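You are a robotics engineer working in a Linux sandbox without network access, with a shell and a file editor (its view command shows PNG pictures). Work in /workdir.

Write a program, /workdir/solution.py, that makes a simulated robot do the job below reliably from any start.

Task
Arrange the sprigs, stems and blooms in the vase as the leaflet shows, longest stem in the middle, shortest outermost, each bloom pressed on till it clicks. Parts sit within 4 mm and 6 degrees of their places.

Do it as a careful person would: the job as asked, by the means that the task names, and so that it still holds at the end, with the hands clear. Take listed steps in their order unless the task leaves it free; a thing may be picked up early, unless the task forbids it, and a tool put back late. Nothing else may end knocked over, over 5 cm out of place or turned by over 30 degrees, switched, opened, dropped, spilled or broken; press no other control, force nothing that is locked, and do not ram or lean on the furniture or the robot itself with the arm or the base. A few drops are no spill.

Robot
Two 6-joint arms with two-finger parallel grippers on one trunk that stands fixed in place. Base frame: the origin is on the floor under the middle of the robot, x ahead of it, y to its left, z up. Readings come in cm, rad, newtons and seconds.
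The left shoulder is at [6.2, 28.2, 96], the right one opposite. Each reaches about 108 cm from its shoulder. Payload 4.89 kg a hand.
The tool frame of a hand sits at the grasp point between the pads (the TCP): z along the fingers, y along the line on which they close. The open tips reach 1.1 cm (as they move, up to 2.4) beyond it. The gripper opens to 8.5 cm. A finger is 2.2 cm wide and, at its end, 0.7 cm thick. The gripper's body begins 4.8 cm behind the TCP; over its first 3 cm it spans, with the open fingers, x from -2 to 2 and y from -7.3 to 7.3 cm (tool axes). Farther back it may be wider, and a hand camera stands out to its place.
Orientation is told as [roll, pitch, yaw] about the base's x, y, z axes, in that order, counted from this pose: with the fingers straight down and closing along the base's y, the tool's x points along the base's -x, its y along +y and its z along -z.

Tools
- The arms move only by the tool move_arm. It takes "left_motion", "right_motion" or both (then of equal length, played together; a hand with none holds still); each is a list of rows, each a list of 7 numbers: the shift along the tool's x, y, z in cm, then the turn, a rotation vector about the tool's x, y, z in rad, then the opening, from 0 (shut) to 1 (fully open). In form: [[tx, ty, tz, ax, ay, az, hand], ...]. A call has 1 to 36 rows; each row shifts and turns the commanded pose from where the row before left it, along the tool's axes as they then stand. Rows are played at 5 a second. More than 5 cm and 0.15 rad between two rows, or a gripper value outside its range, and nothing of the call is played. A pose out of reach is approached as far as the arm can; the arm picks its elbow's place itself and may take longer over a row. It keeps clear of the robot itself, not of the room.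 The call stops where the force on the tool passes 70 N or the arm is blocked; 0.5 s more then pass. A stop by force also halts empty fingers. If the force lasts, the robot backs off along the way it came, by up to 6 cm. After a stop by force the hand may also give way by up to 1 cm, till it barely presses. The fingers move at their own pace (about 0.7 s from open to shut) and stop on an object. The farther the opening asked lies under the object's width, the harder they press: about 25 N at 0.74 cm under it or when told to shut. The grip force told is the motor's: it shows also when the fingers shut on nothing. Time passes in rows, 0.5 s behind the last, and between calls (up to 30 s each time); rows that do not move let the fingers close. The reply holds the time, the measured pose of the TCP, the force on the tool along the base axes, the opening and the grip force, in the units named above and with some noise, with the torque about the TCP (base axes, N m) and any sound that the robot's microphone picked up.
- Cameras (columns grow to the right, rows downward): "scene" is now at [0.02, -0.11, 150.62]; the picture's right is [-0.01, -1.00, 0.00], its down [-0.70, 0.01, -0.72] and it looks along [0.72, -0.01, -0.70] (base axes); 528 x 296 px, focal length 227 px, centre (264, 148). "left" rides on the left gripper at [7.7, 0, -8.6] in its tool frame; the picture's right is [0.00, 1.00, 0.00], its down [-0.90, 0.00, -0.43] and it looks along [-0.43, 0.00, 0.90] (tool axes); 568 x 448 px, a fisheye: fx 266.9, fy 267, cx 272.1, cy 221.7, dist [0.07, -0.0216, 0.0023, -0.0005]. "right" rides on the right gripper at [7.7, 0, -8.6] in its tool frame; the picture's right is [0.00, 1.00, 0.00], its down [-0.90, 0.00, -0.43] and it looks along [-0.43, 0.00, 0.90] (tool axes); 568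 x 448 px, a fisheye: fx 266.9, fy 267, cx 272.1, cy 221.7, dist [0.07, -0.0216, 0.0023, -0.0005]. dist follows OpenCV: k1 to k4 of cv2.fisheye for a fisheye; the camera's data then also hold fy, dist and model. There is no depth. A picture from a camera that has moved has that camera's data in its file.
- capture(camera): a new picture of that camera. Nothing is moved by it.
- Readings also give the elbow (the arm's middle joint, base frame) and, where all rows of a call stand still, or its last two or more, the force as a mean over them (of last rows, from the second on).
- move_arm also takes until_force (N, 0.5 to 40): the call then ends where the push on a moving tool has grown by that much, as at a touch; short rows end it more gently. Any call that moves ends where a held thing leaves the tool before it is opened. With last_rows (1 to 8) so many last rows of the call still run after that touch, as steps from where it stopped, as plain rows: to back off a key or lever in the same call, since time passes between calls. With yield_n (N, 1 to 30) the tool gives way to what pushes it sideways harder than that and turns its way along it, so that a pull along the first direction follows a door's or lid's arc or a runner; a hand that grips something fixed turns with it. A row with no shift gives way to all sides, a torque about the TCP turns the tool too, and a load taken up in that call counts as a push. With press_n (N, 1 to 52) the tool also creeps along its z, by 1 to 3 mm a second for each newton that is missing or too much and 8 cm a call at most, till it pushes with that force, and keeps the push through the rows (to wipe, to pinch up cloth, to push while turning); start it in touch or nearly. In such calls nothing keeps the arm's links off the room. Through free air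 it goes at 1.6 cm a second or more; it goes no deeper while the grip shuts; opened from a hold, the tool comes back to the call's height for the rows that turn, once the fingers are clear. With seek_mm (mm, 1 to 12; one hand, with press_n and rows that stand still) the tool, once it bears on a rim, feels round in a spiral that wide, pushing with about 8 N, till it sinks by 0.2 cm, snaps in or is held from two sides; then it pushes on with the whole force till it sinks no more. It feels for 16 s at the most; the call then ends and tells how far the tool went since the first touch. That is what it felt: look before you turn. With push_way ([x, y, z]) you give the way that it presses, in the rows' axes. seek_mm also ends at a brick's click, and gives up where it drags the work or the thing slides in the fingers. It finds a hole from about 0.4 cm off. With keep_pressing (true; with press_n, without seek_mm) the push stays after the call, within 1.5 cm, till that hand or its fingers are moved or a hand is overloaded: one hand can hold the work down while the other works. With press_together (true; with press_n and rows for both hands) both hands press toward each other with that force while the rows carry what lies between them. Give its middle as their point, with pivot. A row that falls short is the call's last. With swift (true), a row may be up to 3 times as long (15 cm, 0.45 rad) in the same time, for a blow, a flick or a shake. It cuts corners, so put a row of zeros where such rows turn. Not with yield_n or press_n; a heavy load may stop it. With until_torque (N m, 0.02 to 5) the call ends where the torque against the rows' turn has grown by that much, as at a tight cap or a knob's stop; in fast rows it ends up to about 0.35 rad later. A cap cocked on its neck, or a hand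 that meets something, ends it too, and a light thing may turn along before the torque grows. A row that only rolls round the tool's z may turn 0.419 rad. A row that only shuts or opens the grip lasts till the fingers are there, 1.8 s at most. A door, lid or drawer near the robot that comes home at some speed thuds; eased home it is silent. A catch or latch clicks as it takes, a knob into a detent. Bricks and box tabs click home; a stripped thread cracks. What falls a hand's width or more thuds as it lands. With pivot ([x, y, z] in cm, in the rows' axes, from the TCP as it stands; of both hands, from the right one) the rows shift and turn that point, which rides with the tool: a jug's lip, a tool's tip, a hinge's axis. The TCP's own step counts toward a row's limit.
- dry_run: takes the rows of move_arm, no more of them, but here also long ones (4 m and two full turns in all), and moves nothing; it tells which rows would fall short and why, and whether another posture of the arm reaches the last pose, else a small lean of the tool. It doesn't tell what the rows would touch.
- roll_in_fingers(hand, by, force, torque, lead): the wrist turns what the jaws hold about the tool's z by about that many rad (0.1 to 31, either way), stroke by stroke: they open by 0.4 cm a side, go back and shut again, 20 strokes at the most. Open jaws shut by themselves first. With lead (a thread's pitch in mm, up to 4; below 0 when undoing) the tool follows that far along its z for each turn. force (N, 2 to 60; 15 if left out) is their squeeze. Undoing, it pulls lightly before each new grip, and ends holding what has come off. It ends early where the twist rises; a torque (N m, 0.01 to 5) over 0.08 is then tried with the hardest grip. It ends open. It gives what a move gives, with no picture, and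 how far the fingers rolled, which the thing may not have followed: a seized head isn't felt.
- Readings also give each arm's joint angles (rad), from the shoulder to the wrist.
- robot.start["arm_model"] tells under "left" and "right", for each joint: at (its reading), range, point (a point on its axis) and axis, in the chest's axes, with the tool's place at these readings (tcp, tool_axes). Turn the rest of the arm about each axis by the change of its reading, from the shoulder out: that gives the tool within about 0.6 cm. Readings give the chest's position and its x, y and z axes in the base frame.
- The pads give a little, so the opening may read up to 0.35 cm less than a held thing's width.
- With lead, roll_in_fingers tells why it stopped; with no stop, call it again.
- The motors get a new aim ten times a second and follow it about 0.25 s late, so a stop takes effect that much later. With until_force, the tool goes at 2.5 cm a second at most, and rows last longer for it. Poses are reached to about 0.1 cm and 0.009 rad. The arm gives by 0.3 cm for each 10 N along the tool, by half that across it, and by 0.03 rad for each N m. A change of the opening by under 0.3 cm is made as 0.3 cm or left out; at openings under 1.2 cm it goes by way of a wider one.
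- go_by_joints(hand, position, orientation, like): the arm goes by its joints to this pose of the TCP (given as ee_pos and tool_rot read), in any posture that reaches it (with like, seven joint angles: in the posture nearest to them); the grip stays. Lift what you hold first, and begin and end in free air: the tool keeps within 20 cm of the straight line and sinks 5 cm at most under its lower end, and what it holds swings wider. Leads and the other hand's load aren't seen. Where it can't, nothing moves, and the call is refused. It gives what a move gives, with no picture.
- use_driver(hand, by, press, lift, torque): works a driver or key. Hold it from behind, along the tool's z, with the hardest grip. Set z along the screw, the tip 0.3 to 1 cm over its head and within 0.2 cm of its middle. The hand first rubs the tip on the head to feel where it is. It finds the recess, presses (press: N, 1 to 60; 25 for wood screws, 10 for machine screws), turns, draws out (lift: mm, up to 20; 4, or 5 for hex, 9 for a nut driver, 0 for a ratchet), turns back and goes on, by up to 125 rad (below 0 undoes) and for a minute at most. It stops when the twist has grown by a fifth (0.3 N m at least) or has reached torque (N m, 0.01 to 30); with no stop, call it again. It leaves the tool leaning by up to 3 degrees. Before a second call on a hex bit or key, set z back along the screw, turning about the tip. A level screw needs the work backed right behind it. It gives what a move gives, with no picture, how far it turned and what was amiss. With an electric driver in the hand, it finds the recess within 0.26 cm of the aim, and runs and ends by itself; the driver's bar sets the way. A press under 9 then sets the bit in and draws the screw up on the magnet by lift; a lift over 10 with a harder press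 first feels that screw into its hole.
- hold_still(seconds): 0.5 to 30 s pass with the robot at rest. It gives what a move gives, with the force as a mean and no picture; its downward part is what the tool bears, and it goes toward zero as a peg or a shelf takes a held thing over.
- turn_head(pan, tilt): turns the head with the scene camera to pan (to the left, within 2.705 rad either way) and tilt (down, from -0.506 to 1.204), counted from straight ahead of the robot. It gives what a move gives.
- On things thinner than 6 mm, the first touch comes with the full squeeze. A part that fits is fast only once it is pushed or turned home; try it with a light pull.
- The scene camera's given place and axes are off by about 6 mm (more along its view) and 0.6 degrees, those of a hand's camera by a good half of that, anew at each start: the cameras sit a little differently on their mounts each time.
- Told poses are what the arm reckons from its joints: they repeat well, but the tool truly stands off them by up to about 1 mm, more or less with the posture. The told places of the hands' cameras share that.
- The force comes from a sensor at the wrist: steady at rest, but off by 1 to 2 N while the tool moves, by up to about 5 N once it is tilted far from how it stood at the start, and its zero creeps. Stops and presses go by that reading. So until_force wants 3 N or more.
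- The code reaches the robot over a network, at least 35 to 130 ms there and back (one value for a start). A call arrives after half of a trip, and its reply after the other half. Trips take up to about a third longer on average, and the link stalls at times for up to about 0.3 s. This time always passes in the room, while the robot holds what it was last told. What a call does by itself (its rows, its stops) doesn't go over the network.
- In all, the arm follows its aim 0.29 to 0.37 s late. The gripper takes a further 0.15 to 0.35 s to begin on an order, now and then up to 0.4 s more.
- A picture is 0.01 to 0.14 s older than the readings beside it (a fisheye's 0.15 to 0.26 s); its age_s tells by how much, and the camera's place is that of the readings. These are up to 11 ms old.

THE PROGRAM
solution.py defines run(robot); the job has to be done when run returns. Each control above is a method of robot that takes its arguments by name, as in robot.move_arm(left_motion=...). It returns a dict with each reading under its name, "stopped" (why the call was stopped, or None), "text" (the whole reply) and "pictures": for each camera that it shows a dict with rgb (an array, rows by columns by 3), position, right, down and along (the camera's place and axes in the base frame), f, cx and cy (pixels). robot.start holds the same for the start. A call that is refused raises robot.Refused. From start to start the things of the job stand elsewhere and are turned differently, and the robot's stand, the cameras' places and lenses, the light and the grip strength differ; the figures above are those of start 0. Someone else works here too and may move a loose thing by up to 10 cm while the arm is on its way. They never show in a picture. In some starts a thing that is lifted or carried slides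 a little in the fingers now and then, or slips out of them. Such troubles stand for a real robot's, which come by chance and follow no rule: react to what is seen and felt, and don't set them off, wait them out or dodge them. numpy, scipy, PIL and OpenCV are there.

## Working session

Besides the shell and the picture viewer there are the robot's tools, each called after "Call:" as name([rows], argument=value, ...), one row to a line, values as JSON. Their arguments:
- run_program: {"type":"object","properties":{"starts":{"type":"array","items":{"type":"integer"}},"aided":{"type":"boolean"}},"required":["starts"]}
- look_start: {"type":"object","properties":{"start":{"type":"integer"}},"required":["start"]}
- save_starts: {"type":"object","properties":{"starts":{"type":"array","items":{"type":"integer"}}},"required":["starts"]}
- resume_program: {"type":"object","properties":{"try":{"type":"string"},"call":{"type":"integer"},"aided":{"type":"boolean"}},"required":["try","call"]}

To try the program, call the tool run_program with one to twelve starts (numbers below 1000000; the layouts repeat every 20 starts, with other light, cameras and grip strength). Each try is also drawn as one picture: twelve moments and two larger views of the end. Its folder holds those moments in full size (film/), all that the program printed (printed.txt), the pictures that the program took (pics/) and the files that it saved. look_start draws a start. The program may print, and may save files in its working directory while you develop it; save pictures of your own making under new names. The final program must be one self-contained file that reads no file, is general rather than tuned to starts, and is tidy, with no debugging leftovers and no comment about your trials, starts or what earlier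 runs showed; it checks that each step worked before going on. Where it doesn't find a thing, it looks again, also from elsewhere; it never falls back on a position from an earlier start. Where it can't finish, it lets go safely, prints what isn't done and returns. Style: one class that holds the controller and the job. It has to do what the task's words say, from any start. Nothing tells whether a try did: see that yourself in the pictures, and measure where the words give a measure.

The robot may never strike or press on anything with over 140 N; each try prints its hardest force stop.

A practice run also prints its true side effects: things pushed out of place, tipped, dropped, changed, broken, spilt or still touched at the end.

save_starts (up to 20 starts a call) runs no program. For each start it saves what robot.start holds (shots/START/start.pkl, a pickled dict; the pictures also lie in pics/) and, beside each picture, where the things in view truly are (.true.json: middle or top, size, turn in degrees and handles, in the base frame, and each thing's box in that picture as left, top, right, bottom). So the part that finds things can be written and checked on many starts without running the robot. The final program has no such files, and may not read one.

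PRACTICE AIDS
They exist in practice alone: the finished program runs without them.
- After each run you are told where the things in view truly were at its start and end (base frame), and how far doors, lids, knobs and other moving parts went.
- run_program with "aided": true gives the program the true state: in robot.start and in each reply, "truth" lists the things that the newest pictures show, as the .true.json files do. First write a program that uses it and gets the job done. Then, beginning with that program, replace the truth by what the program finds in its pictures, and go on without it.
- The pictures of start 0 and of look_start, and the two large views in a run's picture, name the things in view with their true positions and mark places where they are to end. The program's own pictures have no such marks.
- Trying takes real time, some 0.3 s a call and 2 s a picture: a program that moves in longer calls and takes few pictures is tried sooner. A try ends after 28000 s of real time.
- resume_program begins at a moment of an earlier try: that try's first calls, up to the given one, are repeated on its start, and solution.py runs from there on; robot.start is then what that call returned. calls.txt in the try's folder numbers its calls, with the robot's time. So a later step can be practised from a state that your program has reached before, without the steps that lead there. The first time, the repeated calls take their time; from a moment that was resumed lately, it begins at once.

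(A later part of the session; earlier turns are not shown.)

Call:
run_program(starts=[40,42,44,46,51,52,54,56,58,59], aided=true)

```text
start 40: the program ran to its end; ended at 1523 s after 627 calls; force stops 0; side effects: none; picture: runs/025_start40/film.png
truly, at the start (base frame, cm): blue and white vase middle [69.3, 3.6, 77.2], turned -105.0 degrees; short flower stem middle [83.2, 29.0, 76.4], turned -97.0 degrees; medium flower stem middle [84.8, 42.4, 76.4], turned -97.0 degrees; long flower stem middle [83.7, 33.5, 76.4], turned -97.0 degrees; medium flower stem middle [82.7, 24.5, 76.4], turned -97.0 degrees; short flower stem middle [84.3, 37.9, 76.4], turned -97.0 degrees; leaf sprig middle [89.3, -11.7, 75.2], turned 142.0 degrees; leaf sprig middle [80.1, -18.2, 75.6], turned -145.0 degrees; leaf sprig middle [85.5, -31.4, 80.3], turned -130.0 degrees; pink bloom middle [77.8, -30.8, 76.8], turned 124.0 degrees; yellow bloom middle [65.7, -13.7, 75.9], turned -6.0 degrees; orange bloom middle [72.0, -9.0, 76.6], turned 27.0 degrees; purple bloom middle [70.0, -31.5, 76.8], turned -180.0 degrees; red bloom middle [68.7, -22.6, 76.8], turned 4.0 degrees; bloom board middle [77.5, -23.5, 75.5], turned -90.0 degrees
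truly, at the end (base frame, cm): blue and white vase middle [69.3, 3.6, 77.2], turned -105.0 degrees; short flower stem middle [73.1, 10.8, 82.1], turned 169.0 degrees; medium flower stem middle [72.1, 7.0, 83.6], turned -104.0 degrees; long flower stem middle [71.0, 3.2, 85.1], turned 3.0 degrees; medium flower stem middle [70.1, -0.8, 83.6], turned -30.0 degrees; short flower stem middle [69.1, -4.7, 82.1], turned -120.0 degrees; leaf sprig middle [65.3, -1.4, 81.9], turned -38.0 degrees; leaf sprig middle [68.5, 9.7, 82.0], turned 35.0 degrees; leaf sprig middle [67.4, 4.6, 81.9], turned -102.0 degrees; pink bloom middle [73.1, 10.8, 88.9], turned 162.0 degrees; yellow bloom middle [72.1, 7.0, 91.9], turned 23.0 degrees; orange bloom middle [71.0, 3.2, 94.9], turned -78.0 degrees; purple bloom middle [70.2, -0.8, 91.9], turned -149.0 degrees; red bloom middle [69.1, -4.6, 88.9], turned 20.0 degrees
All parts are in their places.
real 3044 cpu 174 sim 1522.8 calls 627

start 42: the program ran to its end; ended at 1497 s after 609 calls; force stops 0; side effects: none; picture: runs/025_start42/film.png
truly, at the start (base frame, cm): blue and white vase middle [81.2, 8.7, 77.2], turned 54.0 degrees; short flower stem middle [86.3, 36.2, 76.4], turned -101.0 degrees; medium flower stem middle [88.8, 49.4, 76.4], turned -101.0 degrees; long flower stem middle [87.1, 40.6, 76.4], turned -101.0 degrees; medium flower stem middle [85.5, 31.7, 76.4], turned -101.0 degrees; short flower stem middle [88.0, 45.0, 76.4], turned -101.0 degrees; leaf sprig middle [96.5, 5.8, 75.2], turned 128.0 degrees; leaf sprig middle [89.1, -18.2, 80.4], turned -156.0 degrees; leaf sprig middle [88.0, -26.2, 77.2], turned 110.0 degrees; pink bloom middle [80.9, -22.0, 76.8], turned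 179.0 degrees; yellow bloom middle [72.9, -12.3, 76.8], turned 23.0 degrees; orange bloom middle [81.1, -14.0, 76.8], turned 179.0 degrees; purple bloom middle [72.7, -23.8, 76.8], turned 66.0 degrees; red bloom middle [81.7, -6.6, 76.8], turned 166.0 degrees; bloom board middle [81.5, -18.0, 75.5], turned -91.0 degrees; stem board middle [87.1, 40.6, 75.2], turned -101.0 degrees
truly, at the end (base frame, cm): blue and white vase middle [81.2, 8.7, 77.2], turned 54.0 degrees; short flower stem middle [75.2, 3.4, 82.1], turned -109.0 degrees; medium flower stem middle [77.5, 6.6, 83.6], turned -90.0 degrees; long flower stem middle [79.8, 9.9, 85.1], turned -60.0 degrees; medium flower stem middle [82.0, 13.0, 83.6], turned -33.0 degrees; short flower stem middle [84.4, 16.2, 82.1], turned -75.0 degrees; leaf sprig middle [86.1, 12.4, 81.9], turned -14.0 degrees; leaf sprig middle [83.3, 7.6, 81.9], turned -145.0 degrees; leaf sprig middle [79.7, 2.2, 81.9], turned 124.0 degrees; pink bloom middle [75.2, 3.5, 88.9], turned -164.0 degrees; yellow bloom middle [77.5, 6.6, 91.9], turned 33.0 degrees; orange bloom middle [79.7, 9.9, 94.9], turned -164.0 degrees; purple bloom middle [82.0, 13.0, 91.9], turned 97.0 degrees; red bloom middle [84.4, 16.2, 88.9], turned 176.0 degrees
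All parts are in their places.
real 2947 cpu 153 sim 1496.5 calls 609

start 44: the program ran to its end; ended at 1140 s after 480 calls; force stops 0; side effects: none; picture: runs/025_start44/film.png
truly, at the start (base frame, cm): blue and white vase middle [79.0, 0.3, 77.2], turned 7.0 degrees; short flower stem middle [88.7, 38.5, 76.4], turned -92.0 degrees; medium flower stem middle [89.3, 52.0, 76.4], turned -92.0 degrees; long flower stem middle [88.9, 43.0, 76.4], turned -92.0 degrees; medium flower stem middle [88.5, 34.0, 76.4], turned -92.0 degrees; short flower stem middle [89.1, 47.5, 76.4], turned -92.0 degrees; leaf sprig middle [90.1, -18.6, 80.4], turned -155.0 degrees; leaf sprig middle [90.5, -26.4, 80.3], turned -130.0 degrees; pink bloom middle [82.0, -22.5, 76.8], turned 180.0 degrees; yellow bloom middle [75.0, -10.5, 76.8], turned 180.0 degrees; orange bloom middle [82.8, -11.4, 76.8], turned -106.0 degrees; purple bloom middle [72.3, -31.9, 75.9], turned -112.0 degrees; red bloom middle [72.7, -19.8, 76.8], turned 69.0 degrees; stem board middle [88.9, 43.0, 75.2], turned -92.0 degrees; bloom board middle [82.5, -18.5, 75.5], turned -90.0 degrees
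truly, at the end (base frame, cm): blue and white vase middle [79.0, 0.3, 77.2], turned 7.0 degrees; short flower stem middle [70.9, 1.1, 82.1], turned -111.0 degrees; medium flower stem middle [82.8, 2.5, 83.6], turned -108.0 degrees; long flower stem middle [78.8, 2.0, 85.1], turned -158.0 degrees; medium flower stem middle [74.8, 1.7, 83.6], turned 152.0 degrees; short flower stem middle [86.8, 3.2, 82.1], turned -121.0 degrees; leaf sprig middle [85.6, -1.1, 81.9], turned 173.0 degrees; leaf sprig middle [73.8, -2.4, 81.9], turned -166.0 degrees; leaf sprig middle [79.3, -1.4, 81.9], turned -101.0 degrees; pink bloom middle [70.9, 1.1, 88.9], turned -158.0 degrees; yellow bloom middle [74.8, 1.7, 91.9], turned -172.0 degrees; orange bloom middle [78.8, 2.0, 94.9], turned -60.0 degrees; purple bloom middle [82.8, 2.5, 91.9], turned -97.0 degrees; red bloom middle [86.8, 3.2, 88.9], turned 91.0 degrees
All parts are in their places.
real 2450 cpu 120 sim 1139.5 calls 480

start 46: the program ran to its end; ended at 1231 s after 502 calls; force stops 0; side effects: none; picture: runs/025_start46/film.png
truly, at the start (base frame, cm): blue and white vase middle [81.2, 3.2, 77.2], turned 9.0 degrees; short flower stem middle [83.4, 33.7, 76.4], turned -81.0 degrees; medium flower stem middle [81.3, 47.1, 76.4], turned -81.0 degrees; long flower stem middle [82.7, 38.2, 76.4], turned -81.0 degrees; medium flower stem middle [84.1, 29.3, 76.4], turned -81.0 degrees; short flower stem middle [82.0, 42.6, 76.4], turned -81.0 degrees; leaf sprig middle [85.8, -11.9, 75.8], turned -25.0 degrees; leaf sprig middle [85.1, -23.6, 80.4], turned -155.0 degrees; leaf sprig middle [85.5, -31.4, 80.3], turned -130.0 degrees; pink bloom middle [77.0, -27.5, 76.8], turned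 180.0 degrees; yellow bloom middle [69.8, -19.6, 76.8], turned -1.0 degrees; orange bloom middle [77.0, -19.5, 76.8], turned 180.0 degrees; purple bloom middle [67.8, -36.9, 75.9], turned -19.0 degrees; red bloom middle [77.8, -11.0, 75.9], turned -120.0 degrees; bloom board middle [77.5, -23.5, 75.5], turned -90.0 degrees; stem board middle [82.7, 38.2, 75.2], turned -81.0 degrees
truly, at the end (base frame, cm): blue and white vase middle [81.3, 3.2, 77.2], turned 9.0 degrees; short flower stem middle [88.8, 6.2, 82.1], turned -145.0 degrees; medium flower stem middle [77.1, 4.4, 83.6], turned 171.0 degrees; long flower stem middle [80.9, 5.0, 85.1], turned -156.0 degrees; medium flower stem middle [84.9, 5.5, 83.6], turned -109.0 degrees; short flower stem middle [73.2, 3.7, 82.1], turned -158.0 degrees; leaf sprig middle [87.6, 2.3, 81.9], turned -100.0 degrees; leaf sprig middle [75.9, 0.4, 81.9], turned -141.0 degrees; leaf sprig middle [81.7, 1.3, 81.9], turned -109.0 degrees; pink bloom middle [73.2, 3.8, 88.9], turned -157.0 degrees; yellow bloom middle [77.2, 4.4, 91.9], turned 17.0 degrees; orange bloom middle [80.9, 5.0, 94.9], turned -161.0 degrees; purple bloom middle [84.9, 5.5, 91.9], turned 5.0 degrees; red bloom middle [88.5, 6.0, 88.9], turned -111.0 degrees
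All parts are in their places.
real 2450 cpu 150 sim 1230.9 calls 502

start 51: the program ran to its end; ended at 1251 s after 506 calls; force stops 0; side effects: none; picture: runs/025_start51/film.png
truly, at the start (base frame, cm): blue and white vase middle [77.1, 12.2, 77.2], turned 62.0 degrees; short flower stem middle [88.7, 36.6, 76.4], turned -117.0 degrees; medium flower stem middle [94.7, 48.7, 76.4], turned -117.0 degrees; long flower stem middle [90.7, 40.6, 76.4], turned -117.0 degrees; medium flower stem middle [86.7, 32.6, 76.4], turned -117.0 degrees; short flower stem middle [92.7, 44.7, 76.4], turned -117.0 degrees; leaf sprig middle [93.7, -3.1, 75.2], turned 13.0 degrees; leaf sprig middle [90.1, -18.6, 80.4], turned -155.0 degrees; leaf sprig middle [91.3, -25.9, 80.3], turned -9.0 degrees; pink bloom middle [83.5, -26.0, 76.8], turned -129.0 degrees; yellow bloom middle [75.6, -6.8, 76.8], turned -156.0 degrees; orange bloom middle [82.0, -14.5, 76.8], turned 180.0 degrees; purple bloom middle [74.6, -29.9, 76.8], turned 99.0 degrees; red bloom middle [71.6, -19.2, 76.8], turned 157.0 degrees; stem board middle [90.7, 40.6, 75.2], turned -117.0 degrees; bloom board middle [82.5, -18.5, 75.5], turned -90.0 degrees
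truly, at the end (base frame, cm): blue and white vase middle [77.1, 12.2, 77.2], turned 62.0 degrees; short flower stem middle [79.3, 20.1, 82.1], turned 162.0 degrees; medium flower stem middle [77.5, 16.5, 83.6], turned -81.0 degrees; long flower stem middle [75.6, 12.9, 85.1], turned -91.0 degrees; medium flower stem middle [73.7, 9.5, 83.6], turned -55.0 degrees; short flower stem middle [71.8, 5.9, 82.1], turned -150.0 degrees; leaf sprig middle [81.8, 16.0, 81.9], turned 63.0 degrees; leaf sprig middle [76.5, 6.0, 81.9], turned -135.0 degrees; leaf sprig middle [78.7, 11.2, 82.0], turned 14.0 degrees; pink bloom middle [71.8, 5.9, 88.9], turned -131.0 degrees; yellow bloom middle [73.7, 9.5, 91.9], turned -147.0 degrees; orange bloom middle [75.7, 12.9, 94.9], turned -163.0 degrees; purple bloom middle [77.5, 16.5, 91.9], turned 132.0 degrees; red bloom middle [79.3, 20.1, 88.9], turned -178.0 degrees
All parts are in their places.
real 2723 cpu 138 sim 1251.4 calls 506

start 52: the program ran to its end; ended at 1599 s after 685 calls; force stops 0; side effects: none; picture: runs/025_start52/film.png
truly, at the start (base frame, cm): blue and white vase middle [77.3, 4.3, 77.2], turned -108.0 degrees; short flower stem middle [82.4, 34.4, 76.4], turned -95.0 degrees; medium flower stem middle [83.6, 47.9, 76.4], turned -95.0 degrees; long flower stem middle [82.8, 38.9, 76.4], turned -95.0 degrees; medium flower stem middle [81.9, 29.9, 76.4], turned -95.0 degrees; short flower stem middle [83.2, 43.4, 76.4], turned -95.0 degrees; leaf sprig middle [92.3, -0.3, 75.2], turned -21.0 degrees; leaf sprig middle [85.1, -23.6, 80.4], turned -155.0 degrees; leaf sprig middle [85.5, -31.4, 80.3], turned -130.0 degrees; pink bloom middle [77.0, -27.5, 76.8],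 turned 180.0 degrees; yellow bloom middle [66.8, -11.9, 76.8], turned -164.0 degrees; orange bloom middle [77.0, -19.5, 76.8], turned 180.0 degrees; purple bloom middle [73.5, -34.2, 76.8], turned -176.0 degrees; red bloom middle [64.2, -23.0, 75.5], turned 12.0 degrees; stem board middle [82.8, 38.9, 75.2], turned -95.0 degrees
truly, at the end (base frame, cm): blue and white vase middle [77.3, 4.3, 77.2], turned -108.0 degrees; short flower stem middle [76.5, -3.8, 82.1], turned -70.0 degrees; medium flower stem middle [80.2, 7.5, 83.6], turned -72.0 degrees; long flower stem middle [79.0, 3.8, 85.1], turned -34.0 degrees; medium flower stem middle [77.8, -0.1, 83.6], turned -19.0 degrees; short flower stem middle [81.3, 11.4, 82.2], turned 157.0 degrees; leaf sprig middle [73.0, -0.7, 82.0], turned 24.0 degrees; leaf sprig middle [77.0, 10.3, 81.9], turned 86.0 degrees; leaf sprig middle [75.2, 5.4, 81.9], turned -104.0 degrees; pink bloom middle [81.1, 11.4, 88.9], turned -145.0 degrees; yellow bloom middle [80.2, 7.5, 91.9], turned -160.0 degrees; orange bloom middle [79.0, 3.8, 94.9], turned -174.0 degrees; purple bloom middle [77.9, -0.2, 91.9], turned -148.0 degrees; red bloom middle [76.6, -3.8, 88.9], turned 162.0 degrees
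All parts are in their places.
real 3236 cpu 154 sim 1599.3 calls 685

start 54: the program ran to its end; ended at 1710 s after 690 calls; force stops 0; side effects: none; picture: runs/025_start54/film.png
truly, at the start (base frame, cm): blue and white vase middle [78.5, 12.7, 77.2], turned -152.0 degrees; short flower stem middle [89.9, 36.1, 76.4], turned -99.0 degrees; medium flower stem middle [92.0, 49.4, 76.4], turned -99.0 degrees; long flower stem middle [90.6, 40.5, 76.4], turned -99.0 degrees; medium flower stem middle [89.3, 31.6, 76.4], turned -99.0 degrees; short flower stem middle [91.3, 45.0, 76.4], turned -99.0 degrees; leaf sprig middle [99.1, -9.3, 75.2], turned -46.0 degrees; leaf sprig middle [91.1, -19.4, 80.4], turned -155.0 degrees; leaf sprig middle [91.5, -27.2, 80.3], turned -130.0 degrees; pink bloom middle [83.1, -23.3, 76.8], turned -180.0 degrees; yellow bloom middle [74.8, -5.9, 75.5], turned 175.0 degrees; orange bloom middle [83.0, -15.3, 76.8], turned -180.0 degrees; purple bloom middle [81.8, -7.8, 76.8], turned -79.0 degrees; red bloom middle [73.5, -19.6, 76.8], turned 160.0 degrees; bloom board middle [83.5, -19.3, 75.5], turned -90.0 degrees
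truly, at the end (base frame, cm): blue and white vase middle [78.5, 12.7, 77.2], turned -152.0 degrees; short flower stem middle [72.3, 7.3, 82.1], turned -100.0 degrees; medium flower stem middle [82.9, 13.1, 83.6], turned -80.0 degrees; long flower stem middle [79.4, 11.0, 85.1], turned -151.0 degrees; medium flower stem middle [75.9, 9.3, 83.6], turned -89.0 degrees; short flower stem middle [86.4, 15.0, 82.2], turned -90.0 degrees; leaf sprig middle [72.0, 11.7, 82.0], turned 39.0 degrees; leaf sprig middle [77.2, 14.6, 82.0], turned 34.0 degrees; leaf sprig middle [82.5, 17.8, 81.9], turned -36.0 degrees; pink bloom middle [86.3, 15.2, 88.9], turned -160.0 degrees; yellow bloom middle [82.9, 13.2, 91.9], turned -133.0 degrees; orange bloom middle [79.3, 11.1, 94.9], turned -167.0 degrees; purple bloom middle [75.9, 9.3, 91.9], turned -73.0 degrees; red bloom middle [72.3, 7.3, 88.9], turned 153.0 degrees
All parts are in their places.
real 3425 cpu 190 sim 1709.9 calls 690

start 56: the program ran to its end; ended at 1509 s after 637 calls; force stops 0; side effects: none; picture: runs/025_start56/film.png
truly, at the start (base frame, cm): blue and white vase middle [83.3, 8.8, 77.2], turned 75.0 degrees; short flower stem middle [80.1, 36.0, 76.4], turned -105.0 degrees; medium flower stem middle [83.5, 49.0, 76.4], turned -105.0 degrees; long flower stem middle [81.2, 40.3, 76.4], turned -105.0 degrees; medium flower stem middle [78.9, 31.6, 76.4], turned -105.0 degrees; short flower stem middle [82.3, 44.7, 76.4], turned -105.0 degrees; leaf sprig middle [87.8, -7.7, 75.8], turned -123.0 degrees; leaf sprig middle [98.9, -24.2, 74.7], turned -146.0 degrees; leaf sprig middle [90.5, -26.5, 80.3], turned -130.0 degrees; pink bloom middle [82.0, -22.5, 76.8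], turned 180.0 degrees; yellow bloom middle [70.1, -6.6, 75.5], turned -56.0 degrees; orange bloom middle [82.0, -14.5, 76.8], turned 180.0 degrees; purple bloom middle [73.5, -23.3, 76.8], turned 25.0 degrees; red bloom middle [82.9, -29.6, 76.8], turned -97.0 degrees
truly, at the end (base frame, cm): blue and white vase middle [83.3, 8.8, 77.2], turned 75.0 degrees; short flower stem middle [79.6, 1.5, 82.1], turned -157.0 degrees; medium flower stem middle [80.5, 5.4, 83.6], turned -122.0 degrees; long flower stem middle [81.5, 9.2, 85.1], turned -106.0 degrees; medium flower stem middle [82.6, 13.2, 83.6], turned -86.0 degrees; short flower stem middle [83.7, 16.9, 82.1], turned -139.0 degrees; leaf sprig middle [83.9, 2.6, 82.0], turned -105.0 degrees; leaf sprig middle [87.2, 13.6, 81.9], turned 124.0 degrees; leaf sprig middle [85.6, 8.5, 81.9], turned -139.0 degrees; pink bloom middle [79.6, 1.6, 88.9], turned -180.0 degrees; yellow bloom middle [80.5, 5.4, 91.9], turned 84.0 degrees; orange bloom middle [81.5, 9.2, 94.9], turned -158.0 degrees; purple bloom middle [82.7, 13.2, 91.9], turned 47.0 degrees; red bloom middle [83.7, 16.8, 88.9], turned -67.0 degrees
All parts are in their places.
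real 2815 cpu 138 sim 1509.1 calls 637

start 58: the program ran to its end; ended at 1279 s after 552 calls; force stops 0; side effects: none; picture: runs/025_start58/film.png
truly, at the start (base frame, cm): blue and white vase middle [84.1, 12.2, 77.2], turned -86.0 degrees; short flower stem middle [90.7, 32.5, 76.4], turned -92.0 degrees; medium flower stem middle [91.3, 46.0, 76.4], turned -92.0 degrees; long flower stem middle [90.9, 37.0, 76.4], turned -92.0 degrees; medium flower stem middle [90.6, 28.0, 76.4], turned -92.0 degrees; short flower stem middle [91.1, 41.5, 76.4], turned -92.0 degrees; leaf sprig middle [97.8, 4.4, 75.2], turned 84.0 degrees; leaf sprig middle [90.1, -18.6, 80.4], turned -155.0 degrees; leaf sprig middle [90.5, -26.4, 80.3], turned -130.0 degrees; pink bloom middle [83.2, -25.0, 76.8], turned 110.0 degrees; yellow bloom middle [73.9, -9.1, 76.8], turned 58.0 degrees; orange bloom middle [81.7, -5.4, 75.9], turned 162.0 degrees; purple bloom middle [71.0, -28.9, 75.9], turned -46.0 degrees; red bloom middle [82.5, -16.9, 76.8], turned 43.0 degrees; bloom board middle [82.5, -18.5, 75.5], turned -90.0 degrees; stem board middle [90.9, 37.0, 75.2], turned -92.0 degrees
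truly, at the end (base frame, cm): blue and white vase middle [84.1, 12.2, 77.2], turned -86.0 degrees; short flower stem middle [86.5, 4.4, 82.1], turned -88.0 degrees; medium flower stem middle [85.5, 16.2, 83.6], turned -50.0 degrees; long flower stem middle [85.9, 12.4, 85.1], turned -73.0 degrees; medium flower stem middle [86.3, 8.4, 83.6], turned -57.0 degrees; short flower stem middle [85.3, 20.3, 82.1], turned -84.0 degrees; leaf sprig middle [82.0, 6.0, 81.9], turned 14.0 degrees; leaf sprig middle [81.8, 17.7, 81.9], turned 149.0 degrees; leaf sprig middle [82.1, 12.3, 81.9], turned -134.0 degrees; pink bloom middle [85.4, 20.3, 88.9], turned 144.0 degrees; yellow bloom middle [85.5, 16.1, 91.9], turned 86.0 degrees; orange bloom middle [85.9, 12.4, 94.9], turned 175.0 degrees; purple bloom middle [86.3, 8.3, 91.9], turned -19.0 degrees; red bloom middle [86.5, 4.4, 88.9], turned 55.0 degrees
All parts are in their places.
real 2713 cpu 126 sim 1279.2 calls 552

start 59: the program ran to its end; ended at 1549 s after 650 calls; force stops 0; side effects: none; picture: runs/025_start59/film.png
truly, at the start (base frame, cm): blue and white vase middle [80.2, 10.8, 77.2], turned 147.0 degrees; short flower stem middle [82.2, 45.4, 76.4], turned -91.0 degrees; medium flower stem middle [82.6, 58.9, 76.4], turned -91.0 degrees; long flower stem middle [82.3, 49.9, 76.4], turned -91.0 degrees; medium flower stem middle [82.1, 40.9, 76.4], turned -91.0 degrees; short flower stem middle [82.4, 54.4, 76.4], turned -91.0 degrees; leaf sprig middle [78.5, -1.5, 75.6], turned 78.0 degrees; leaf sprig middle [85.1, -13.6, 80.4], turned -155.0 degrees; leaf sprig middle [85.5, -21.4, 80.3], turned -130.0 degrees; pink bloom middle [77.0, -17.5, 76.8], turned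 180.0 degrees; yellow bloom middle [67.4, -4.0, 76.8], turned 115.0 degrees; orange bloom middle [76.6, -24.6, 76.8], turned -29.0 degrees; purple bloom middle [68.3, -25.2, 76.8], turned -150.0 degrees; red bloom middle [70.0, -13.5, 76.8], turned 180.0 degrees; bloom board middle [77.5, -13.5, 75.5], turned -90.0 degrees; stem board middle [82.3, 49.9, 75.2], turned -91.0 degrees
truly, at the end (base frame, cm): blue and white vase middle [80.2, 10.8, 77.2], turned 147.0 degrees; short flower stem middle [86.0, 4.8, 82.1], turned -108.0 degrees; medium flower stem middle [75.8, 11.5, 83.6], turned -146.0 degrees; long flower stem middle [79.3, 9.2, 85.1], turned -148.0 degrees; medium flower stem middle [82.6, 7.1, 83.6], turned -67.0 degrees; short flower stem middle [72.6, 13.7, 82.1], turned -110.0 degrees; leaf sprig middle [76.2, 15.4, 81.9], turned 55.0 degrees; leaf sprig middle [86.8, 9.3, 81.9], turned -174.0 degrees; leaf sprig middle [81.7, 12.8, 81.9], turned -144.0 degrees; pink bloom middle [86.0, 4.8, 88.9], turned -153.0 degrees; yellow bloom middle [82.6, 7.1, 91.9], turned 126.0 degrees; orange bloom middle [79.3, 9.1, 94.9], turned 148.0 degrees; purple bloom middle [75.8, 11.4, 91.9], turned -131.0 degrees; red bloom middle [72.6, 13.7, 88.9], turned -175.0 degrees
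All parts are in their places.
real 3071 cpu 171 sim 1549.4 calls 650
```

```bash
cd /workdir; ls runs/025_start46 | grep -vE "^c[0-9]+.pkl|^job"; cat dev/ev.sh dev/tw.py; for s in 40 42 44 46 51 52 54 56 58 59; do echo "== $s"; dev/sm.sh 025_start$s | cut -c1-520 ; done
```

```text
calls.txt
film
film.png
log.txt
pics
printed.txt
solution.py
#!/bin/bash
# ev.sh run [fromcall tocall] : event lines with call numbers
awk -v a=${2:-0} -v b=${3:-99999} '/^[0-9]+ (move|capture|hold)/{n=$1; next} n>=a && n<=b && /STEP|PLAN|HOVER|AIM|FINISH|INSPECT|LOST|moved|hand-over|APART|LAY|LEAN|NUDGE|TIP|ENTER|found/{print n, $0}' runs/$1/log.txt | sed -E "s/array//g; s/np.float64//g; s/'//g; s/  */ /g; s/([0-9]\.[0-9][0-9])[0-9]+/\1/g; s/[][()]//g; s/  */ /g" | cut -c1-${4:-150}
# tw.py run name... : truth of parts over the captures, relative to the nearest hole
import sys,glob,pickle,numpy as np
H=np.array([[x,1.8] for x in(-8,-4,0,4,8)]+[[x,-2.2] for x in(-6,0,6)])
d='/workdir/runs/'+sys.argv[1]; vase=None; L={}
for f in sorted(glob.glob(d+'/c[0-9]*.pkl'),key=lambda f:int(f.split('/c')[-1][:-4])):
    T=pickle.load(open(f,'rb'))['truth'] or []
    vase=next((t for t in T if 'vase' in t['name']),vase)
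    if vase is None: continue
    a=np.radians(vase['yaw']); R=np.array([[np.cos(a),-np.sin(a)],[np.sin(a),np.cos(a)]])
    for t in T:
        if 'bloom' in t['name'] and 'board' not in t['name'] and t['centre'][2]>85:
            p=(np.array(t['centre'][:2])-vase['centre'][:2])@R; h=np.linalg.norm(H-p,axis=1).argmin(); off=p-H[h]
            if np.linalg.norm(off)<1.5 and abs(t['centre'][2]-[88.9,91.9,94.9,91.9,88.9,0,0,0][h])<.5:
                l=L.setdefault(t['name'][:4],[]); n=f.split('/c')[-1][:-4]
                if not l or np.linalg.norm(off-l[-1][1])>.17: l.append([n,off,t['tilt'],n])
                else: l[-1][3]=n
for k,l in L.items(): print(k,*[f"| {a}-{e} {b[0]:.1f},{b[1]:.1f} t{c}" for a,b,c,e in l])
== 40

50 sprig: P1.8r A2 in
70 sprig: P6.0l A2 in
95 sprig: P7.9r THUD@103 LEFT@103 LOST@103 P1.7r A2 in
136 short: P2.5l A2 in
156 short: P2.4l Hinf HO A2 in
189 pink: P0.3r A2 A2 A2 0.52 L0.56 n L0.13
238 red: P0.3r A2 0.55 L0.08
265 medium: P3.0l Hinf HO A2 in F0.7
306 medium: P2.7l Hinf HO A2 in F0.0
350 yellow: P0.3l A2 0.36 NOCLICK PUSH0.2 L0.61 n L0.03
403 purple: P0.2r A2x A4 0.57 L0.21
434 long: P2.9l Hinf HO A2 in
466 orange: P2.7r Hinf HO A2 0.54 L0.58 n L0.07 | 520 pink L0.08 | 524 red L0.11 | 528 yellow L0.44 n TIP L0.38 n TIP L0.19 | 571 purple L0.20 | 575 orange L0.75 n L0.06 | 601 pink L0.21 | 605 red L0.09 | 609 yellow L0.12 | 613 purple L0.21 | 617 orange L0.11 I-short0.8
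== 42

50 sprig: P2.0r A2 in
70 sprig: P3.1r Hinf HO A2 in
100 sprig: P6.5l A2 in
125 short: P2.4l Hinf HO A2 in
156 short: P2.8l Hinf HO A2 in
191 pink: P0.3r A2x A4 0.45 L0.50 n L0.53 n L0.04
245 red: P0.8l A2 0.37 NOCLICK PUSH0.3 L0.49 n L0.04
296 medium: P2.7l Hinf HO A2 in F0.0
335 medium: P3.3l Hinf HO A2 in
367 yellow: P0.2l A2 0.44 L0.12
393 purple: P0.6l A2 0.51 L0.44 n L0.14
431 long: P3.2l Hinf HO A2 in F0.0
471 orange: P0.6l A2 0.53 L0.74 n L0.11 | 516 pink L0.43 n TIP L0.19 | 539 red L0.07 | 543 yellow L0.69 n TIP L0.07 | 566 purple L0.15 | 570 orange L0.15 | 583 pink L0.11 | 587 red L0.11 | 591 yellow L0.11 | 595 purple L0.07 | 599 orange L0.21
== 44

43 sprig: P1.9r A2 in
65 sprig: P1.9r A2 in
86 sprig: P9.3r Hinf HO A2 in
119 short: P2.2l Hinf HO A2 in
150 short: P2.5l Hinf HO A2 in
183 pink: P0.2r A2 0.52 L0.15
211 red: P0.6l A2 0.57 L0.05
237 medium: P2.3l A2 in
257 medium: P3.1l Hinf HO A2 in
291 yellow: P0.2l A2 0.53 L0.59 n L0.10
331 purple: P0.7r A2 0.29 -0.25 -0.24 -0.23 0.33 L0.40 n L0.10
385 long: P2.4l A2 in
411 orange: P0.6r A2 A2 0.51 L0.13 | 452 pink L0.05 | 458 red L0.07 | 462 yellow L0.05 | 466 purple L0.12 | 470 orange L0.12
== 46

43 sprig: P1.9r A2 in
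65 sprig: P1.9r A2 in
83 sprig: P0.0l P0.9r LAY P6.6l A2 in
121 short: P2.6l A2 A2 in
149 short: P2.5l A2 in
170 pink: P0.3r A2 0.44 L0.37 n L0.09
215 red: P0.6l A2 0.54 L0.38 n L0.09
254 medium: P2.5l A2 in
274 medium: P3.2l Hinf HO A2 in
306 yellow: P0.3l A2 -0.04 -0.04 0.48 L0.41 n L0.19
360 purple: P0.7r A2 0.41 NOCLICK PUSH0.7 L0.14
400 long: P2.5l A2 in
421 orange: P0.6l A2 0.39 L0.52 n L0.51 n L0.08 | 475 pink L0.10 | 479 red L0.32 | 484 yellow L0.21 | 488 purple L0.10 | 492 orange L0.06
== 51

43 sprig: P1.9r A2 in
63 sprig: P1.8r A2 in
84 sprig: P8.3r Hinf HO A2 in
115 short: P2.4l Hinf HO A2 in
145 short: P2.7l A2 in
165 pink: P0.3r A2 A2 A2 0.58 L0.10
203 red: P0.6l A2 0.59 L0.19
234 medium: P2.8l Hinf HO A2 in F0.0
273 medium: P3.2l Hinf HO A2 in
305 yellow: P0.2l A2 0.56 L0.04
331 purple: P0.6r A2x A4 0.36 NOCLICK PUSH0.2 PUSH0.2 L0.51 n L0.07
393 long: P3.2l Hinf HO HO A2 in
437 orange: P0.6r A2 0.35 L0.59 n L0.12 | 480 pink L0.13 | 484 red L0.09 | 488 yellow L0.07 | 492 purple L0.07 | 496 orange L0.05
== 52

43 sprig: P1.8r A2 in
62 sprig: P2.6r A2 in
82 sprig: P8.6l Hinf HO A2 in
115 short: P2.4l A2 in
139 short: P2.4l Hinf HO A2 in
170 pink: P0.7r A2 0.43 L0.52 n L0.37 n L0.37 n L0.33 n L0.28
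242 red: P1.1l A2x A4 0.47 L0.03
272 medium: P3.2l LEFT@277 LOST@277 P3.3l Hinf HO A2 in
319 medium: P2.9l Hinf HO A2 in F0.0
360 yellow: P0.3l A2x A4 0.49 L0.43 n L0.11
404 purple: P0.3r A2 0.49 L0.40 n L0.11
446 long: P3.1l Hinf HO A2 in F0.0
488 orange: P0.6l A2 0.43 NOCLICK PUSH0.4 L0.57 n L0.45 n L0.40 n L0.30 n L0.25 | 580 pink L0.29 | 584 red L0.38 n L0.30 n L0.35 n L0.17 | 625 yellow L0.09 | 629 purple L0.16 | 633 orange L0.51 n L0.01 | 659 pink L0.25 | 663 red L0.18 | 667 yellow L0.04 | 671 purple L0.05 | 675 orange L0.15
== 54

43 sprig: P2.1r A2 in
62 sprig: P2.6r A2 in
81 sprig: P13.6r Hinf HO Hinf HO Hinf THUD@109 LEFT@109 HOx LOST@114 moved-yellow@123 P0.0l P1.7l LAY P9.6l Hinf HO Hinf HO A2 in
193 short: P3.0l Hinf HO A2 in
226 short: P2.5l Hinf HO A2 in
258 pink: P1.1r A2 0.53 L0.39 n L0.11
297 red: P0.3r A2 A2x A4 A2x A4 0.56 L0.01
346 medium: P3.5l Hinf HO A2 in
380 medium: P2.7l Hinf HO A2 in F0.0
422 yellow: P1.6l A2x A4 0.55 L0.16
452 purple: P0.6l A2 0.48 L0.58 n L0.05
491 long: P3.2l Hinf HO A2 in F0.0
533 orange: P0.6r A2x A4x APART A2 0.58 L0.15 | 578 pink L0.40 n L0.14 | 593 red L0.11 | 597 yellow L0.83 n L0.73 n L0.06 | 622 purple L0.70 n L0.12 | 638 orange L0.80 n L0.08 | 663 pink L0.16 | 667 red L0.12 | 671 yellow L0.09 | 675 purple L0.02 | 680 orange L0.14
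== 56

43 sprig: P1.9r A2 in
66 sprig: P6.1r Hinf HO A2 in
98 sprig: P9.6r A2 in
119 short: P2.6l A2 in
143 short: P2.7l A2 in
166 pink: P0.4r A2 0.32 -0.11 0.36 NOCLICK PUSH0.3 L0.53 n L0.45 n L0.07
239 red: P1.1r A2 0.49 L0.59 n L0.34 n L0.08
288 medium: P2.9l A2 in
309 medium: P2.4l A2 in
330 yellow: P1.2l A2 0.62 L0.14
355 purple: P0.6l A2 0.56 L0.62 n L0.13
394 long: P2.5l A2 in
416 orange: P0.6l A2 0.52 L0.04 | 449 pink L0.47 n L0.29 n L0.08 | 478 red L0.13 | 482 yellow L0.57 n L0.21 | 503 purple L0.19 | 507 orange L0.43 n L0.08 | 531 pink L0.09 | 536 red L0.10 | 540 yellow L0.46 n L0.50 n L0.44 n L0.09 | 581 purple L0.14 | 585 orange L0.63 n L0.11 | 609 pink L0.16 | 613 red L0.08 | 618 yellow L0.29 | 623 purple L0.19 | 627 orange L0.13
== 58

43 sprig: P1.9r A2 in
62 sprig: P2.2l A2 in
84 sprig: P13.1l A2 in
105 short: P3.0l Hinf HO A2 in
136 short: P2.6l Hinf HO A2 in
169 pink: P1.5r A2 0.49 L0.51 n L0.20
210 red: P0.6r A2x A4 0.44 L0.51 n L0.17
255 medium: P3.8l Hinf HO A2 in
286 medium: P4.0l Hinf HO A2 in F0.0
328 yellow: P0.3l A2x A4 0.62 L0.24
357 purple: P0.8l A2 0.62 L0.46 n TIP L0.04
403 long: P4.6l Hinf HO A2 in
433 orange: P0.6l A2 0.7 L0.42 n TIP L0.14 | 486 pink L0.44 n L0.14 | 501 red L0.03 | 505 yellow L0.24 | 509 purple L0.11 | 513 orange L0.05 | 526 pink L0.10 | 530 red L0.01 | 534 yellow L0.28 | 538 purple L0.12 | 542 orange L0.06
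== 59

51 sprig: P1.9r A2 in
71 sprig: P2.1r A2 in
91 sprig: P9.5r Hinf HO A2 in
124 short: P2.7l Hinf HO A2 in
157 short: P2.7l Hinf HO A2 in
190 pink: P0.6l A2 0.52 L0.48 n TIP L0.48 n TIP L0.09
259 red: P0.2l A2 0.55 L0.41 n L0.13
300 medium: P3.4l A2 in
321 medium: P3.2l Hinf HO A2 in F0.0
364 yellow: P0.3l A2 0.55 L0.65 n L0.14
401 purple: P0.6l A2 0.47 L0.43 n L0.39 n L0.09
450 long: P3.9l Hinf HO A2 A4 in F0.0
496 orange: P0.6r moved-orange@500 P0.9r A2 0.63 L0.10 | 537 pink L0.09 | 541 red L0.51 n TIP L0.49 n L0.09 | 578 yellow L0.55 n L0.04 | 595 purple L0.09 | 599 orange L0.62 n L0.16 | 624 pink L0.09 | 628 red L0.11 | 632 yellow L0.07 | 636 purple L0.10 | 640 orange L0.05
```

View /workdir/runs/025_start46/film.png

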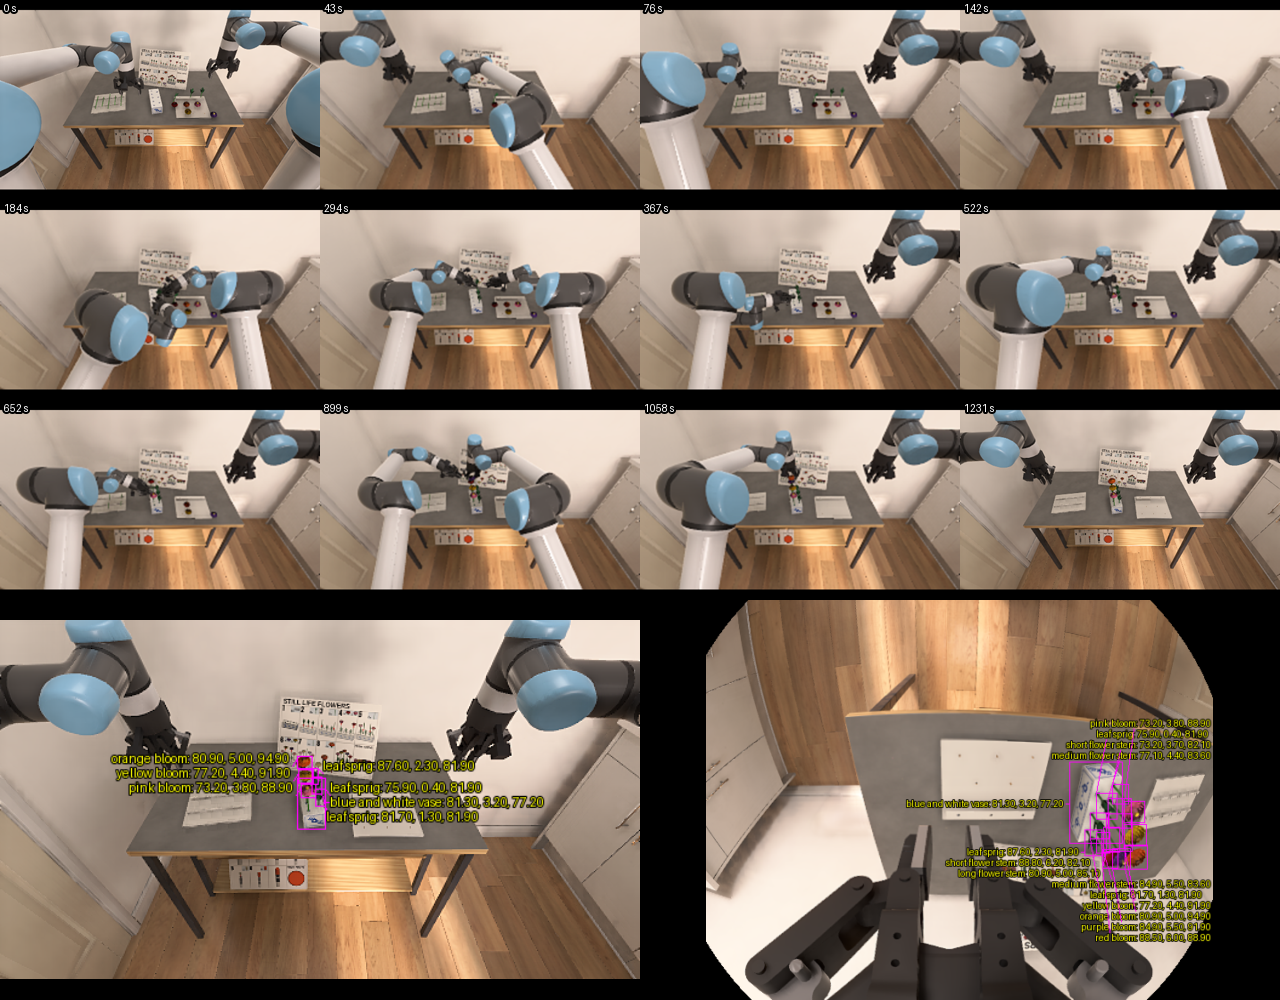

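```bash
cd /workdir && python3 dev/tw.py 025_start46 | tail -30; wc -l src/*
```

```text
pink | 194-199 -0.1,0.4 t2 | 213-501 -0.0,-0.0 t0
red  | 237-242 -0.4,-0.1 t2 | 252-265 0.1,-0.1 t1 | 273-501 -0.4,-0.1 t2
yell | 339-344 -0.5,-0.1 t2 | 357-501 0.0,0.0 t0
purp | 384-389 0.0,-0.1 t0 | 398-501 -0.2,-0.1 t0
oran | 443-448 -0.3,-0.5 t2 | 459-461 -0.0,-0.6 t2 | 469-501 -0.1,0.0 t0
   117 src/00_head.py
    67 src/10_init.py
   298 src/20_arms.py
   163 src/30_cam.py
   105 src/40_vase.py
   104 src/45_boards.py
   121 src/50_rod.py
    65 src/52_bloom.py
   116 src/55_parts.py
   145 src/60_track.py
   151 src/70_plan.py
   482 src/80_job.py
     2 src/99_run.py
  1936 total
```

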